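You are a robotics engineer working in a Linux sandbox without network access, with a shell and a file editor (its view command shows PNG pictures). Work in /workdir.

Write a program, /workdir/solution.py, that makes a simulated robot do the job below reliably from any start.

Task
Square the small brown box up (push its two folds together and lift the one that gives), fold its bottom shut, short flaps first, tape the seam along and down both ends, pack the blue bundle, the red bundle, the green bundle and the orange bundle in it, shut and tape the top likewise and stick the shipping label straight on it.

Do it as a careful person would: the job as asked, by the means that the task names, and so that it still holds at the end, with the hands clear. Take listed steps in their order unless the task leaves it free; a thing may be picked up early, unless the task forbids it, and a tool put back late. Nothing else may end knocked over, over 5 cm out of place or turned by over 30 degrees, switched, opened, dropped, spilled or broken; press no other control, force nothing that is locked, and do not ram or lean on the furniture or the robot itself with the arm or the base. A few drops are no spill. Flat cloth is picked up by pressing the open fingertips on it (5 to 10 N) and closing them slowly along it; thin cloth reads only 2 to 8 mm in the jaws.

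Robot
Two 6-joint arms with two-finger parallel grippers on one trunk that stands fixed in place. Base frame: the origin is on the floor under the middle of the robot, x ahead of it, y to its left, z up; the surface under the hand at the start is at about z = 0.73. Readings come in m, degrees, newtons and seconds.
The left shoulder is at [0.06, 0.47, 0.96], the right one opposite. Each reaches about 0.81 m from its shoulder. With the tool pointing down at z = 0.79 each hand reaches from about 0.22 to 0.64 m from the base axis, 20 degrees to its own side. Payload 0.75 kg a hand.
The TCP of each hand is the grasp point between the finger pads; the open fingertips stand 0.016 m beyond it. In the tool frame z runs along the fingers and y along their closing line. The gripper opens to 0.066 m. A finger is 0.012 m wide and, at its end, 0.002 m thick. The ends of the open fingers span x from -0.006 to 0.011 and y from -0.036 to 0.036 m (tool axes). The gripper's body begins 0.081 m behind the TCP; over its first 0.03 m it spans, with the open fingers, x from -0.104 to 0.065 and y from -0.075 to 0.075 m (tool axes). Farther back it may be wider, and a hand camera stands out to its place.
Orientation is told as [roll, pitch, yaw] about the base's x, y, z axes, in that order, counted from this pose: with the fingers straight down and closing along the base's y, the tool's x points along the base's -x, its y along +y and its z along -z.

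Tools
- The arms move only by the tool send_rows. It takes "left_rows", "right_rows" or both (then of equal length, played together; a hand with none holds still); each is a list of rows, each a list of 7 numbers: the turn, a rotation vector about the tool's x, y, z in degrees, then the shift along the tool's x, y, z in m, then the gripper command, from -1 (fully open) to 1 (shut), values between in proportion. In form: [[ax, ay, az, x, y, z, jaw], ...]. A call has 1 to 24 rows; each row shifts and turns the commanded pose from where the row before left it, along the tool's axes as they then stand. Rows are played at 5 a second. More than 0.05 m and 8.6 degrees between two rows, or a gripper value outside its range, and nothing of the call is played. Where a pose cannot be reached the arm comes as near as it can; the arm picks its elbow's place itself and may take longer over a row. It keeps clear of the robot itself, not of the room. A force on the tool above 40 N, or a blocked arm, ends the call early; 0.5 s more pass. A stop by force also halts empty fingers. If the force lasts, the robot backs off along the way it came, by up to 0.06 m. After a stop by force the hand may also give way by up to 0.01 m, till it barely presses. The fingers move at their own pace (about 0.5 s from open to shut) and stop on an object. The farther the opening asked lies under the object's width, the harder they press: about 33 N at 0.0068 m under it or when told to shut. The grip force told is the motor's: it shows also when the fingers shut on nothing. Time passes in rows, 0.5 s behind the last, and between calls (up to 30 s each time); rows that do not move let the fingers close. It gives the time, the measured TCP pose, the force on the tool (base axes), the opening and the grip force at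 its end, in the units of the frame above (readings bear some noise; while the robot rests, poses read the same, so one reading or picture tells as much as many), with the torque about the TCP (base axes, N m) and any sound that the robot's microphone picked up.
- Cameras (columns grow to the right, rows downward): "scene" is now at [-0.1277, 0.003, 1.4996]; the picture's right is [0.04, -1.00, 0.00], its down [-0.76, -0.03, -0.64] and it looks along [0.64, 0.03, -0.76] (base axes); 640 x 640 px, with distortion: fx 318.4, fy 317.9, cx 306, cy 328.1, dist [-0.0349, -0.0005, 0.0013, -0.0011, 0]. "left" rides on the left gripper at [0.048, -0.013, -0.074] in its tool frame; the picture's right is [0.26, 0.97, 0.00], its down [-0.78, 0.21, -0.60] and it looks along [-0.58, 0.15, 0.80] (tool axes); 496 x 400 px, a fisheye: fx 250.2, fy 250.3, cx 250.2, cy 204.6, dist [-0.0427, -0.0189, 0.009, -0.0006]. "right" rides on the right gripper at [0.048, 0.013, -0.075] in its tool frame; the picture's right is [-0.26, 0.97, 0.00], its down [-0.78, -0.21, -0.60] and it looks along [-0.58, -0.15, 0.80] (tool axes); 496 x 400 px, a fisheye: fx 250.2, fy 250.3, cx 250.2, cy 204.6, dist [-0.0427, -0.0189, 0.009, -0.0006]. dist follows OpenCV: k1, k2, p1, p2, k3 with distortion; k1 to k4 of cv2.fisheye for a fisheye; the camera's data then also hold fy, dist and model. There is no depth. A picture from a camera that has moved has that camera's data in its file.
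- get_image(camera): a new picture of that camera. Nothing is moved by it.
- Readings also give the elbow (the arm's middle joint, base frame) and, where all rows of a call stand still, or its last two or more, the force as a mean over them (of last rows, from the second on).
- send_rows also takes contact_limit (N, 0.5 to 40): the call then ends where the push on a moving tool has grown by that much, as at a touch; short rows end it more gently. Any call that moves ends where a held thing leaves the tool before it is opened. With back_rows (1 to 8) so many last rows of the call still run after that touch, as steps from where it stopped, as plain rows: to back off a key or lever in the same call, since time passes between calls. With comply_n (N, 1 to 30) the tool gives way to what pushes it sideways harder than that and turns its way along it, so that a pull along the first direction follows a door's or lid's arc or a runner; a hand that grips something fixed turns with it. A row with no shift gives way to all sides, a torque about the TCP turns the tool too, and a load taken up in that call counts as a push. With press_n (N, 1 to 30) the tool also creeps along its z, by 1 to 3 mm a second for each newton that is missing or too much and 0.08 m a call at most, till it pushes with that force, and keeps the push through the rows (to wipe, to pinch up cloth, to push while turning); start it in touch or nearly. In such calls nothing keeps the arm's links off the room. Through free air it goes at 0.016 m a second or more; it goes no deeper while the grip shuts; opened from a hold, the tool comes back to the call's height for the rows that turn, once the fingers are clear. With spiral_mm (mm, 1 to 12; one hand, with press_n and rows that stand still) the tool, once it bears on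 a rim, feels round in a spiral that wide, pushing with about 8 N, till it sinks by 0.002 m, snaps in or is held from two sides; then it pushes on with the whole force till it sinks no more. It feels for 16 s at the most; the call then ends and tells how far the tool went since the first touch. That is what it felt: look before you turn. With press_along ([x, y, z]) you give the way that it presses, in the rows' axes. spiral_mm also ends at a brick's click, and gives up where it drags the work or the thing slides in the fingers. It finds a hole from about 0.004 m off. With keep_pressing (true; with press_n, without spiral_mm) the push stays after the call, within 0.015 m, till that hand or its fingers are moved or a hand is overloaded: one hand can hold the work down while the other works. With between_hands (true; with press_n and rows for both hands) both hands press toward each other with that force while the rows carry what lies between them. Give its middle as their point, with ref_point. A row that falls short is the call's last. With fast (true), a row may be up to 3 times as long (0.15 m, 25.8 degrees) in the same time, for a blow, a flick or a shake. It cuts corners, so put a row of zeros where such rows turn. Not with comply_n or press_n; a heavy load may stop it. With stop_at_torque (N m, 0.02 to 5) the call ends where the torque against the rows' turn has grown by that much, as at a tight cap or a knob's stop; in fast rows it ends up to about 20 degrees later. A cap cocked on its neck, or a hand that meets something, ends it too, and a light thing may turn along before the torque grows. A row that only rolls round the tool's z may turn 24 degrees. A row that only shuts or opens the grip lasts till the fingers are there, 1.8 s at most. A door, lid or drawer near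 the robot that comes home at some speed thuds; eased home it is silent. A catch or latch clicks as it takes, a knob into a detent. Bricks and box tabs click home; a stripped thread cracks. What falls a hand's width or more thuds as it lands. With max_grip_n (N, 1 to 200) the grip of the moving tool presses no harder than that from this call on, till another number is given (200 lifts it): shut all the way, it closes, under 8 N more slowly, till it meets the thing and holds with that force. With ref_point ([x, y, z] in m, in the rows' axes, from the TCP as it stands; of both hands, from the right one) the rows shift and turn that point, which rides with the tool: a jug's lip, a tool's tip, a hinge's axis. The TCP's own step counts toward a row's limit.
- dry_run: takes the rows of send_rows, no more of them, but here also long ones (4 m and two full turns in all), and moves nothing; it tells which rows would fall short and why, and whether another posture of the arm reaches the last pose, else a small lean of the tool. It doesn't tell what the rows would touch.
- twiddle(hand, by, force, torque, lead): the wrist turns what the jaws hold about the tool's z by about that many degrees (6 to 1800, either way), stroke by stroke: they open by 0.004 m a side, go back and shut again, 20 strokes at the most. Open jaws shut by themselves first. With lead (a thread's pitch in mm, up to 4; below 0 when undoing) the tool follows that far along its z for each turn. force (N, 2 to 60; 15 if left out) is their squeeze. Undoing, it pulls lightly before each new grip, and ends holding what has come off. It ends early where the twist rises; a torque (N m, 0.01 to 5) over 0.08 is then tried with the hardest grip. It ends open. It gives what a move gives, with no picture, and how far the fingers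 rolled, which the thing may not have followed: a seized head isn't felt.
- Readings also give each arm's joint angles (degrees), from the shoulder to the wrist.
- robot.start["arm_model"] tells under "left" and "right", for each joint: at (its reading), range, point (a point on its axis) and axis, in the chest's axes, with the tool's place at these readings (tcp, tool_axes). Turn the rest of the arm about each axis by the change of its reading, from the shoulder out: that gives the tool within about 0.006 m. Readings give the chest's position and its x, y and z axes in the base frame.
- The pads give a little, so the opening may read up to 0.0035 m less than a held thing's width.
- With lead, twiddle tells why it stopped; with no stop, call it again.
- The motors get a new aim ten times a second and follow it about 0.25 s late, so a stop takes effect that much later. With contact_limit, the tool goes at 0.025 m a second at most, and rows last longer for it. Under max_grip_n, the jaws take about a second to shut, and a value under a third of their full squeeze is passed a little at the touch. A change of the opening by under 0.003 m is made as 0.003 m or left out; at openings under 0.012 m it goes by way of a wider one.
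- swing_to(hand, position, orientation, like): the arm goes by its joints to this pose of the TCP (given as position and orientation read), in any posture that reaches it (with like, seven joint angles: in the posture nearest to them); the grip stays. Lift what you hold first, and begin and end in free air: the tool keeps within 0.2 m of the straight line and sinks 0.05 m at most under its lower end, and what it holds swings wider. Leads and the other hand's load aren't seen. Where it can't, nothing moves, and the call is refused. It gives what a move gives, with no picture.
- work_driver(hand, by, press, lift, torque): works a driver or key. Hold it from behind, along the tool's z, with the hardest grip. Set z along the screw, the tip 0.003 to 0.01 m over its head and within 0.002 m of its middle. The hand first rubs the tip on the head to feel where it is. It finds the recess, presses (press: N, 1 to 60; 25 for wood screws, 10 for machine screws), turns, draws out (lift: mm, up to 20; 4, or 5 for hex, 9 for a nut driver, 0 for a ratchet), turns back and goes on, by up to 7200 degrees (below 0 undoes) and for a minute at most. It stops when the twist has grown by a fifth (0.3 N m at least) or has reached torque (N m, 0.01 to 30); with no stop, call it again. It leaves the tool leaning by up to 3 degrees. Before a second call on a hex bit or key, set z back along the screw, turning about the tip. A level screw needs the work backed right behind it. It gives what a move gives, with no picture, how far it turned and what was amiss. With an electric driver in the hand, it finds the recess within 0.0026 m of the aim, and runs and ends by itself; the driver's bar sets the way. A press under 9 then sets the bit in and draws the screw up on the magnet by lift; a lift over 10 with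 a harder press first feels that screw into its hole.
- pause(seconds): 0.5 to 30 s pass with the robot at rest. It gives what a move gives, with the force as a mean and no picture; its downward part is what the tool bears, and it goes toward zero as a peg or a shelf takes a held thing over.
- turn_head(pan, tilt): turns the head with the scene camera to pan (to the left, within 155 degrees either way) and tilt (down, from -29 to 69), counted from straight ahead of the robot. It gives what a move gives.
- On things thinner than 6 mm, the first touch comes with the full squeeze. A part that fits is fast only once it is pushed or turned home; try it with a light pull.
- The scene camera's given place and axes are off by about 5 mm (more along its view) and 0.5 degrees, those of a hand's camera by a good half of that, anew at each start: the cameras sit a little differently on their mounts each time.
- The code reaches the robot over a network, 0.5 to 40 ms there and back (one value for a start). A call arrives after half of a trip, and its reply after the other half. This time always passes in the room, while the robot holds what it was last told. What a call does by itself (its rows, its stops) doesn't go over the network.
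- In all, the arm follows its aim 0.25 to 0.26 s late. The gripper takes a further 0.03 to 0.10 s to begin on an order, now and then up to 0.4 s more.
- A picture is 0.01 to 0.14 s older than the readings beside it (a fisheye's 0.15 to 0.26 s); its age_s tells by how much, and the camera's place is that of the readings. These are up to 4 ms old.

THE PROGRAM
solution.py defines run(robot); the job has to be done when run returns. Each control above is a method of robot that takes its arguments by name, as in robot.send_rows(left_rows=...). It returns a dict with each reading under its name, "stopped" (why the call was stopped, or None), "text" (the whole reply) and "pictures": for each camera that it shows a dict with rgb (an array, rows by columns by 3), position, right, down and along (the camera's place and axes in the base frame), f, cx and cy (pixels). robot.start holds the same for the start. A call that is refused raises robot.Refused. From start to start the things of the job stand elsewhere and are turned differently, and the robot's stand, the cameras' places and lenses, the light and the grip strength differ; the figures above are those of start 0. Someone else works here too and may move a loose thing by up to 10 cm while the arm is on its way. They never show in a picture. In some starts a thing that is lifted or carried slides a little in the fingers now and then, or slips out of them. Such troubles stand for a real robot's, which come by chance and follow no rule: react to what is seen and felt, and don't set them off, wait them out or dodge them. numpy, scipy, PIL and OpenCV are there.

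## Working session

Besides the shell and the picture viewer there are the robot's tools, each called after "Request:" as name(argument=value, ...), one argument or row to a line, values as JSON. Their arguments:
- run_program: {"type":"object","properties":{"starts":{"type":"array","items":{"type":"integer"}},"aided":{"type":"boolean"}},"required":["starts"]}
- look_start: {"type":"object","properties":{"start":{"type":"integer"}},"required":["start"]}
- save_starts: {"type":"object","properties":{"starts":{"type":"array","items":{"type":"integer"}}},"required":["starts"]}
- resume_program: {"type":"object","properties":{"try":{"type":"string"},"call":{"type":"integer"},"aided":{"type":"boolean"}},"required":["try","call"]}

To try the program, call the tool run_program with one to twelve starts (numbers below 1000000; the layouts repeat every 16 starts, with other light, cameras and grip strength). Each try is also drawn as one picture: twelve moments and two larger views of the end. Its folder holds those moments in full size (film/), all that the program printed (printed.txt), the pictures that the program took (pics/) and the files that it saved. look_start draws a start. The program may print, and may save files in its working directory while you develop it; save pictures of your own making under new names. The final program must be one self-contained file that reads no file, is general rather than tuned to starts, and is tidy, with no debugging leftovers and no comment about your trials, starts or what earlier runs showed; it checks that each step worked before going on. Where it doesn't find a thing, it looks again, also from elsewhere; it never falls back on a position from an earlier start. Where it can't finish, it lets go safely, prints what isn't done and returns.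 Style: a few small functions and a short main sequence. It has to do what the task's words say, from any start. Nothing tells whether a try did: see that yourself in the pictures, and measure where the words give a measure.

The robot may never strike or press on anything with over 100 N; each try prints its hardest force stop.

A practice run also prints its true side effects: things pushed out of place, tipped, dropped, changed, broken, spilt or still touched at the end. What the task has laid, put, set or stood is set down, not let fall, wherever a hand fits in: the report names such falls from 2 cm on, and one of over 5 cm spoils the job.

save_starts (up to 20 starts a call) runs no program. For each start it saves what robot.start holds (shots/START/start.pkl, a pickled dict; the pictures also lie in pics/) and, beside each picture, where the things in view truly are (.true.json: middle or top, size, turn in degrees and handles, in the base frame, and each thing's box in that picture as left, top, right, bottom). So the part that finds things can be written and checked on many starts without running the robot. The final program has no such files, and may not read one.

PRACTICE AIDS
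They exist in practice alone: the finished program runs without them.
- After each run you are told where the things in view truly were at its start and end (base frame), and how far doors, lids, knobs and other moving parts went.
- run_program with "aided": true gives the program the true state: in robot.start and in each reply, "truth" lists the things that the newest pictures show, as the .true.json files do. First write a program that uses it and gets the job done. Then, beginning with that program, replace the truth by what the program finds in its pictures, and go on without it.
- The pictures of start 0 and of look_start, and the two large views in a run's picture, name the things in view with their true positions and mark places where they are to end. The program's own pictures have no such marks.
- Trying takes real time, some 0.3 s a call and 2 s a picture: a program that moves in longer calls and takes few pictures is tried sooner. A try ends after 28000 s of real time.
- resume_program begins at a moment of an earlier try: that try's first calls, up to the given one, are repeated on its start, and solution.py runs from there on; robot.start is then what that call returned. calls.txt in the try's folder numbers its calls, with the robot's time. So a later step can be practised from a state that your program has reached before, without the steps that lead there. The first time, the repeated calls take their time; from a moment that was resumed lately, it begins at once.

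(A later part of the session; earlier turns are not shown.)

View /tmp/m.png

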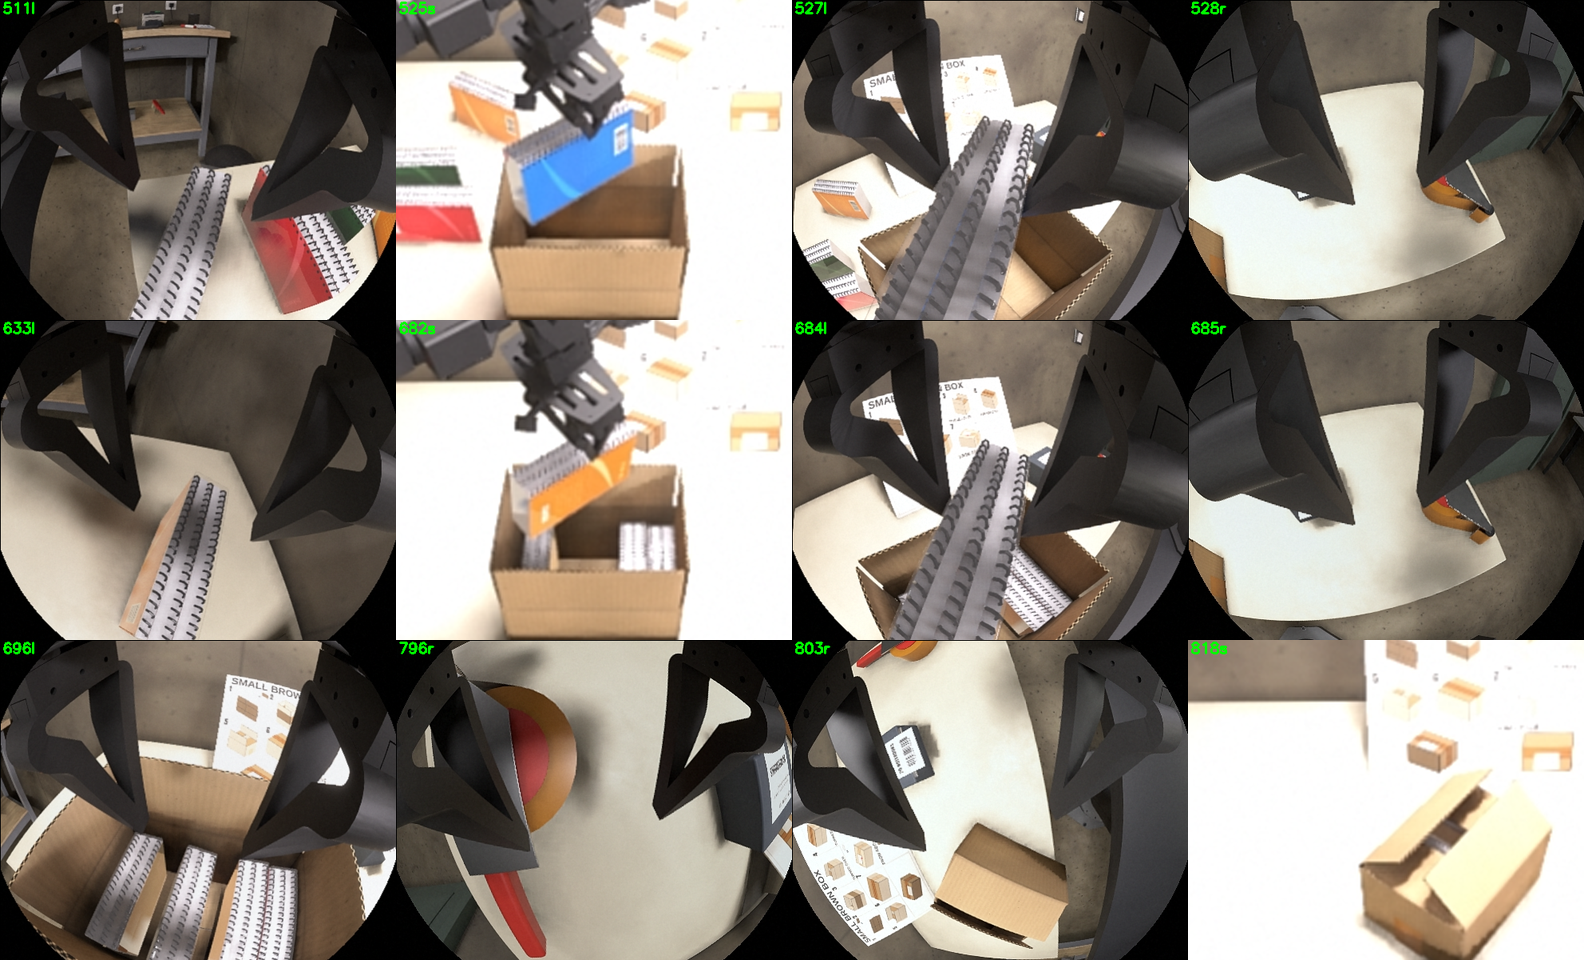

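```bash
cd /workdir; ls; ls dev; wc -l dev/*.py
```

```text
__pycache__
dev
pics
runs
shots
solution.py
start0
base.py
build.sh
crop.py
devtools.py
exp
fake.py
find.py
last.sh
layouts.py
mont.py
motion.py
off.py
old
reach.py
s1.py
s2.py
see.py
see.sh
steps.py
t1.py
t2.py
t3.py
trace.py
vision.py
   121 dev/base.py
    12 dev/crop.py
    59 dev/devtools.py
    53 dev/fake.py
   182 dev/find.py
    36 dev/layouts.py
    18 dev/mont.py
   261 dev/motion.py
    45 dev/off.py
    29 dev/reach.py
   289 dev/s1.py
   472 dev/s2.py
     8 dev/see.py
   244 dev/steps.py
     9 dev/t1.py
     7 dev/t2.py
    16 dev/t3.py
    48 dev/trace.py
   180 dev/vision.py
  2089 total
```

```bash
cd /workdir; cat dev/base.py dev/motion.py
```

```text
from types import SimpleNamespace

import cv2
import numpy as np
from scipy.ndimage import convolve1d
from scipy.spatial.transform import Rotation as Rot

HANDS = ("left", "right")
DOWN = np.diag([-1.0, 1.0, -1.0])
X, Y, Z = np.eye(3)


def unit(v):
    v = np.asarray(v, float)
    return v / np.linalg.norm(v)


def turned(vector):
    return cv2.Rodrigues(np.asarray(vector, float))[0]


def rot(axis, deg):
    return turned(unit(axis) * np.radians(deg))


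def pose(p=(0, 0, 0), R=None):
    T = np.eye(4)
    T[:3, 3] = p
    if R is not None:
        T[:3, :3] = R
    return T


def inv(T):
    return pose(-T[:3, :3].T @ T[:3, 3], T[:3, :3].T)


def at(T, p):
    return np.asarray(p, float) @ T[:3, :3].T + T[:3, 3]


def shifted(T, d):
    return pose(T[:3, 3] + d, T[:3, :3])


def rpy(o):
    return Rot.from_euler("xyz", o, degrees=True).as_matrix() @ DOWN


def angles(R):
    return Rot.from_matrix(R @ DOWN).as_euler("xyz", degrees=True)


def rotvec(R):
    return cv2.Rodrigues(R)[0].ravel()


def aim(z, x=None, y=None):
    """Tool axes with the fingers along z and the x or y axis as near as can be to the one given."""
    z = unit(z)
    x = np.cross(y, z) if x is None else np.asarray(x, float) - z * np.dot(x, z)
    x = unit(x)
    return np.column_stack([x, np.cross(z, x), z])


def heading(T):
    return np.degrees(np.arctan2(T[1, 0], T[0, 0]))


def blend(A, B, s):
    turn = turned(s * rotvec(A[:3, :3].T @ B[:3, :3]))
    return pose(A[:3, 3] + s * (B[:3, 3] - A[:3, 3]), A[:3, :3] @ turn)


def gap(A, B):
    return np.linalg.norm(A[:3, 3] - B[:3, 3]), np.degrees(np.linalg.norm(rotvec(A[:3, :3].T @ B[:3, :3])))


UPPER, FORE, HAND_LENGTH, KINK = np.hypot(0.3, 0.06), 0.3, 0.2, np.degrees(np.arctan2(0.06, 0.3))
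LIMITS = np.array([[-175, 175], [-104, 70], [20, 178], [-175, 175], [-105, 126], [-175, 175]], float)
SIDE = {"left": -1, "right": 1}


def shoulder(h):
    return np.array([0.06, -0.47 * SIDE[h], 0.96])


def links(h, q):
    """Points and axes of the six joints, and the tool's pose, at these joint angles."""
    s = SIDE[h]
    R1 = rot(Z, s * q[0])
    R2 = R1 @ rot(Y, q[1])
    elbow = shoulder(h) + R2 @ [0.06, 0, 0.3]
    R3 = R2 @ rot(Y, q[2])
    wrist = elbow + FORE * R3[:, 2]
    R4 = R3 @ rot(Z, s * q[3])
    R5 = R4 @ rot(Y, q[4])
    R6 = R5 @ rot(Z, s * q[5])
    points = np.array([shoulder(h), shoulder(h), elbow, wrist, wrist, wrist])
    axes = np.array([s * Z, R1[:, 1], R1[:, 1], s * R3[:, 2], R4[:, 1], s * R5[:, 2]])
    return points, axes, pose(wrist + HAND_LENGTH * R6[:, 2], R6)


def postures(h, T):
    """Joint angles with the elbow up that put the tool at T: the two ways of the wrist."""
    s = SIDE[h]
    w = T[:3, 3] - HAND_LENGTH * T[:3, 2] - shoulder(h)
    d = np.linalg.norm(w)
    c = (d * d - UPPER ** 2 - FORE ** 2) / (2 * UPPER * FORE)
    if abs(c) >= 1:
        return []
    bend = np.arccos(c)
    lean = np.arctan2(np.hypot(w[0], w[1]), w[2]) - np.arctan2(FORE * np.sin(bend), UPPER + FORE * c)
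    q1, q2, q3 = np.degrees(np.arctan2(w[1], w[0])), np.degrees(lean) - KINK, np.degrees(bend) + KINK
    M = (rot(Z, q1) @ rot(Y, q2 + q3)).T @ T[:3, :3]
    a, b, g = np.degrees([np.arctan2(M[1, 2], M[0, 2]), np.arccos(np.clip(M[2, 2], -1, 1)), np.arctan2(M[2, 1], -M[2, 0])])
    return [np.array([s * q1, q2, q3, wrap(s * (a + k)), sign * b, wrap(s * (g + k))]) for k, sign in ((0, 1), (180, -1))]


def wrap(deg, period=360.0):
    return (deg + period / 2) % period - period / 2


MOST_LEAD = np.array([2.5, 1.0, 1.0, 1.5, 1.2, 1.0])
GIVE = np.array([0.73, 0.22, 0.25, 1.2, 0.6, 2.5])


class Failed(Exception):
    """A step that could not be done."""


def weight(h, q):
    """The moment of the arm's own weight about each joint, in units of its own."""
    points, axes, T = links(h, q)
    masses = ((0.9, points[2], 1), (1.0, points[3], 2), (1.2, points[3] + 0.1 * T[:3, 2], 5))
    return sum(m * np.einsum("ij,ij->i", np.cross(c - points, -Z), axes) * (np.arange(6) <= last) for m, c, last in masses)


def lag(h, q, way):
    """How far each joint comes to rest behind its command, after moving this way."""
    g = weight(h, q)
    return way * np.array([0.3, 0.08 + 0.55 * abs(g[1]), 0.46, 0.17, 0.14, 0.28]) - g * [0, 1.03, 0.85, 4.2, 3.5, 0]


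def along(way, s):
    i = min(int(s), len(way) - 2)
    return blend(way[i], way[i + 1], s - i)


def branch(h, way, near=None):
    """The degrees left to the joints' limits along a way, and the posture to begin it in."""
    path = [along(way, s) for s in np.linspace(0, len(way) - 1, 6 * len(way) - 5)] if len(way) > 1 else way
    found = [postures(h, T) for T in path]
    if not all(found):
        return -99.0, None
    ranked = []
    for first in found[0]:
        qs = [first]
        for options in found[1:]:
            qs.append(min((qs[-1] + wrap(q - qs[-1]) for q in options), key=lambda q: np.abs(q - qs[-1]).sum()))
        room = np.minimum(qs - LIMITS[:, 0], LIMITS[:, 1] - qs).min()
        ranked.append((min(room, 12) - (0 if near is None else np.abs(first - near).sum() / 500), room, first))
    return max(ranked, key=lambda b: b[0])[1:]


def corners(*spans):
    return np.array(np.meshgrid(*spans)).reshape(3, -1).T


HAND = np.vstack([corners((-0.003, 0.009), (-0.036, 0.036), 0.017), corners((-0.026, 0.028), (-0.059, 0.059), -0.045),
                  corners((-0.035, 0.02), (-0.075, 0.075), (-0.1, -0.068)), corners((-0.11, -0.06), (-0.022, 0.022), (-0.135, -0.09)),
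                  corners(0.062, (-0.03, 0.03), (-0.09, -0.065)), corners((-0.04, 0.04), (-0.04, 0.04), -0.23)])
REACH = 0.595
PARKED = np.array([0.0, -11, 104, 0, 87, 0])


class Arm:
    def __init__(self, name):
        self.name = name
        self.jaw = self.told_jaw = -1.0
        self.way, self.offset = np.zeros((2, 6))
        self.held, self.clear = np.zeros((0, 3)), 0.965
        self.reset(None, None, None)

    def true(self, q):
        return links(self.name, q + self.offset)[2]

    def correct(self, offset):
        self.offset = offset
        self.goal = self.true(self.q)

    def lowest(self, T):
        return at(T, np.vstack([HAND, self.held]))[:, 2].min()

    def drawn_in(self, T):
        """T, shifted toward the shoulder if the arm is too short for it."""
        out = at(T, -HAND_LENGTH * Z) - shoulder(self.name)
        spare = np.sqrt(max(REACH ** 2 - out[2] ** 2, 0)) / np.hypot(*out[:2]) - 1
        return shifted(T, min(spare, 0) * out * [1, 1, 0])

    def aloft(self, T):
        """T, raised till the hand is above everything on the table."""
        return self.drawn_in(shifted(T, max(0, self.clear - self.lowest(T)) * Z))

    def solve(self, T, near):
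        found = postures(self.name, T)
        if not found:
            raise Failed(f"the {self.name} hand does not reach {np.round(T[:3, 3], 3)}")
        return min((q - self.offset for q in found), key=lambda q: np.abs(q - near).sum())

    def follow(self, path):
        qs = [self.q]
        for T in path:
            qs.append(self.solve(T, qs[-1]))
        return np.array(qs[1:])

    def commands(self, path):
        """The poses to command for a path, with the joints' friction, sag and give under the load allowed for."""
        qs, told = self.follow(path), [self.told]
        for i, q in enumerate(qs, 1):
            points, axes, T = links(self.name, q)
            load, trim = (old + (new - old) * i / len(qs) for old, new in zip(self.lead, (self.load, self.trim)))
            give = GIVE * np.einsum("ij,ij->i", np.cross(T[:3, 3] - points, load), axes)
            self.way, self.q = np.clip(self.way + (q - self.q) / 0.2, -1, 1), q
            told.append(links(self.name, q + lag(self.name, q, self.way) + trim + give)[2])
        self.goal, self.told, self.lead = path[-1], told[-1], (self.load, self.trim)
        return told

    def reset(self, q, goal, told):
        self.q, self.goal, self.told = q, goal, told
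        self.lead = self.load, self.trim = np.zeros(3), np.zeros(6)


def row(A, B, jaw):
    step = inv(A) @ B
    return [*map(float, np.degrees(rotvec(step[:3, :3]))), *map(float, step[:3, 3]), float(jaw)]


class Rig:
    """The robot with what its hands were last told."""

    def __init__(self, robot):
        self.robot = robot
        self.read = dict(robot.start)
        self.arm, self.mount = {h: Arm(h) for h in HANDS}, {}

    def call(self, name, **args):
        reply = getattr(self.robot, name)(**args)
        if name != "dry_run":
            self.read.update(reply)
        return reply

    def reading(self, h):
        return pose(self.read[h + "_position"], rpy(self.read[h + "_orientation"]))

    def joints(self, h):
        coarse = np.delete(self.read[h + "_joint angles"], 2)
        fine = [q for q in postures(h, self.reading(h)) if np.abs(q - coarse).max() < 0.5]
        return fine[0] if fine else coarse

    def pose(self, h):
        return self.arm[h].true(self.joints(h))

    def goal(self, h):
        return self.arm[h].goal

    def force(self, h):
        return np.array(self.read[h + "_contact_force"])

    def opening(self, h):
        return self.read[h + "_opening"]

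    def picture(self, camera):
        return self.call("get_image", camera=camera)["pictures"][camera]

    def swing(self, h, q):
        """Goes to a posture by the joints, through free air; this also makes the commanded pose known."""
        arm, now = self.arm[h], self.joints(h)
        way = np.clip((q - now) / 2, -1, 1)
        told = links(h, q + lag(h, q, way))[2]
        try:
            stopped = self.call("swing_to", hand=h, position=told[:3, 3].tolist(), orientation=angles(told[:3, :3]).tolist(),
                                like=np.insert(q, 2, 0).tolist())["stopped"]
        except self.robot.Refused:
            if arm.goal is None:
                raise
            return self.move(**{h: [arm.true(p) for p in np.linspace(now, q, 25)[1:]]})
        arm.way = way
        arm.reset(q, arm.true(q), told)
        if stopped:
            self.halt([h], stopped)

    def travel(self, h, q):
        """Raises the hand and swings it to a posture, turning the wrist off to the side where it would dip."""
        arm = self.arm[h]
        if arm.goal is not None and arm.lowest(arm.goal) < arm.clear - 0.005:
            self.relax(h)
            self.move(**{h: arm.aloft(arm.goal)})
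        now = self.joints(h)
        old, new = (np.r_[PARKED[:3], p[3:]] for p in (now, q))
        for route in ([now, q], [now, new, q], [now, old, q], [now, old, new, q]):
            if min(arm.lowest(arm.true(p)) for a, b in zip(route, route[1:]) for p in np.linspace(a, b, 15)) > arm.clear - 0.02:
                break
        for a, b in zip(route, route[1:]):
            for p in np.linspace(a, b, int(np.abs(b - a)[:5].max() / 65) + 2)[1:]:
                self.swing(h, p)

    def enter(self, h, way):
        """Comes down on the first pose of a way, in the posture that can follow all of it."""
        above = self.arm[h].aloft(way[0])
        room, q = branch(h, [above] + way, self.joints(h))
        if room < 0:
            raise Failed(f"the {h} arm cannot follow its way")
        self.travel(h, q - self.arm[h].offset)
        if gap(above, way[0])[0] > 0.001:
            self.move(**{h: way[0]})

    def play(self, paths):
        """Sends rows that take the hands through the poses of their paths."""
        told = {h: self.arm[h].commands(path) for h, path in paths.items()}
        sizes = np.max([[np.max(np.divide(gap(A, B), [0.048, 8.3])) for A, B in zip(t, t[1:])] for t in told.values()], axis=0)
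        marks = np.concatenate([[0]] + [i + np.linspace(0, 1, int(size) + 2)[1:] for i, size in enumerate(sizes)])
        jaws = {h: np.linspace(self.arm[h].told_jaw, self.arm[h].jaw, len(marks)) for h in paths}
        for first in range(0, len(marks) - 1, 24):
            line = {h: [along(t, s) for s in marks[first:first + 25]] for h, t in told.items()}
            reply = self.call("send_rows", **{h + "_rows": list(map(row, poses, poses[1:], jaws[h][first + 1:])) for h, poses in line.items()})
            for h in paths:
                self.arm[h].told_jaw = self.arm[h].jaw
            if reply["stopped"] or "out of reach" in reply["text"]:
                self.halt(paths, reply["stopped"] or "a pose is out of reach")

    def halt(self, hands, reason):
        """After a stop the hands are told to be where they are."""
        for h in hands:
            q = self.joints(h)
            self.arm[h].reset(q, self.pose(h), links(h, q + lag(h, q, 0))[2])
        raise Failed(reason)

    def move(self, speed=0.18, spin=35.0, **ways):
        """Takes the hands through their waypoints together."""
        ways = {h: [self.goal(h)] + (list(w) if isinstance(w, list) else [w]) for h, w in ways.items()}
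        legs = max(len(w) for w in ways.values()) - 1
        ways = {h: w + [w[-1]] * (legs + 1 - len(w)) for h, w in ways.items()}
        marks = np.linspace(0, legs, legs * max(1, 24 // legs) + 1)
        cost = np.full(len(marks) - 1, 1e-6)
        for h, w in ways.items():
            path = [along(w, s) for s in marks]
            turns = np.abs(np.diff(self.arm[h].follow(path), axis=0)).max(axis=1)
            cost = np.max([cost, turns / 60, *(np.array([gap(A, B) for A, B in zip(path, path[1:])]) / [speed, spin]).T], axis=0)
        clock = np.concatenate([[0], np.cumsum(cost)])
        where = np.interp(np.linspace(0, clock[-1], int(np.ceil(clock[-1] * 5)) + 1)[1:], clock, marks)
        self.play({h: [along(w, s) for s in where] for h, w in ways.items()})

    def settle(self, *hands, within=0.0015, tries=3):
        """Trims the joints till the hands, in free air, rest at their goals."""
        for _ in range(tries):
            off = [h for h in hands if np.dot(gap(self.pose(h), self.goal(h)), [1, 0.001]) > within]
            if not off:
                return
            for h in off:
                arm = self.arm[h]
                miss = arm.q - self.joints(h)
                arm.way = np.where(np.abs(miss) > 0.12, np.clip(arm.way + np.sign(miss), -1, 1), arm.way)
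                arm.trim = np.clip(arm.trim + 0.8 * miss, -3, 3)
            self.play({h: [self.goal(h)] for h in off})

    def insist(self, *hands, gain=0.8):
        """Makes up for the joints' give under a load, from the next move on."""
        for h in hands:
            arm = self.arm[h]
            arm.trim = np.clip(arm.trim + gain * (arm.q - self.joints(h)), -MOST_LEAD, MOST_LEAD)

    def relax(self, *hands):
        for h in hands:
            self.arm[h].trim, self.arm[h].load = np.zeros(6), np.zeros(3)

    def grip(self, force=200, **jaws):
        for h, jaw in jaws.items():
            self.arm[h].jaw = self.arm[h].told_jaw = jaw
        rows = {h + "_rows": [[0.0] * 6 + [float(jaw)]] for h, jaw in jaws.items()}
        for _ in range(2):
            self.call("send_rows", max_grip_n=force, **rows)
```

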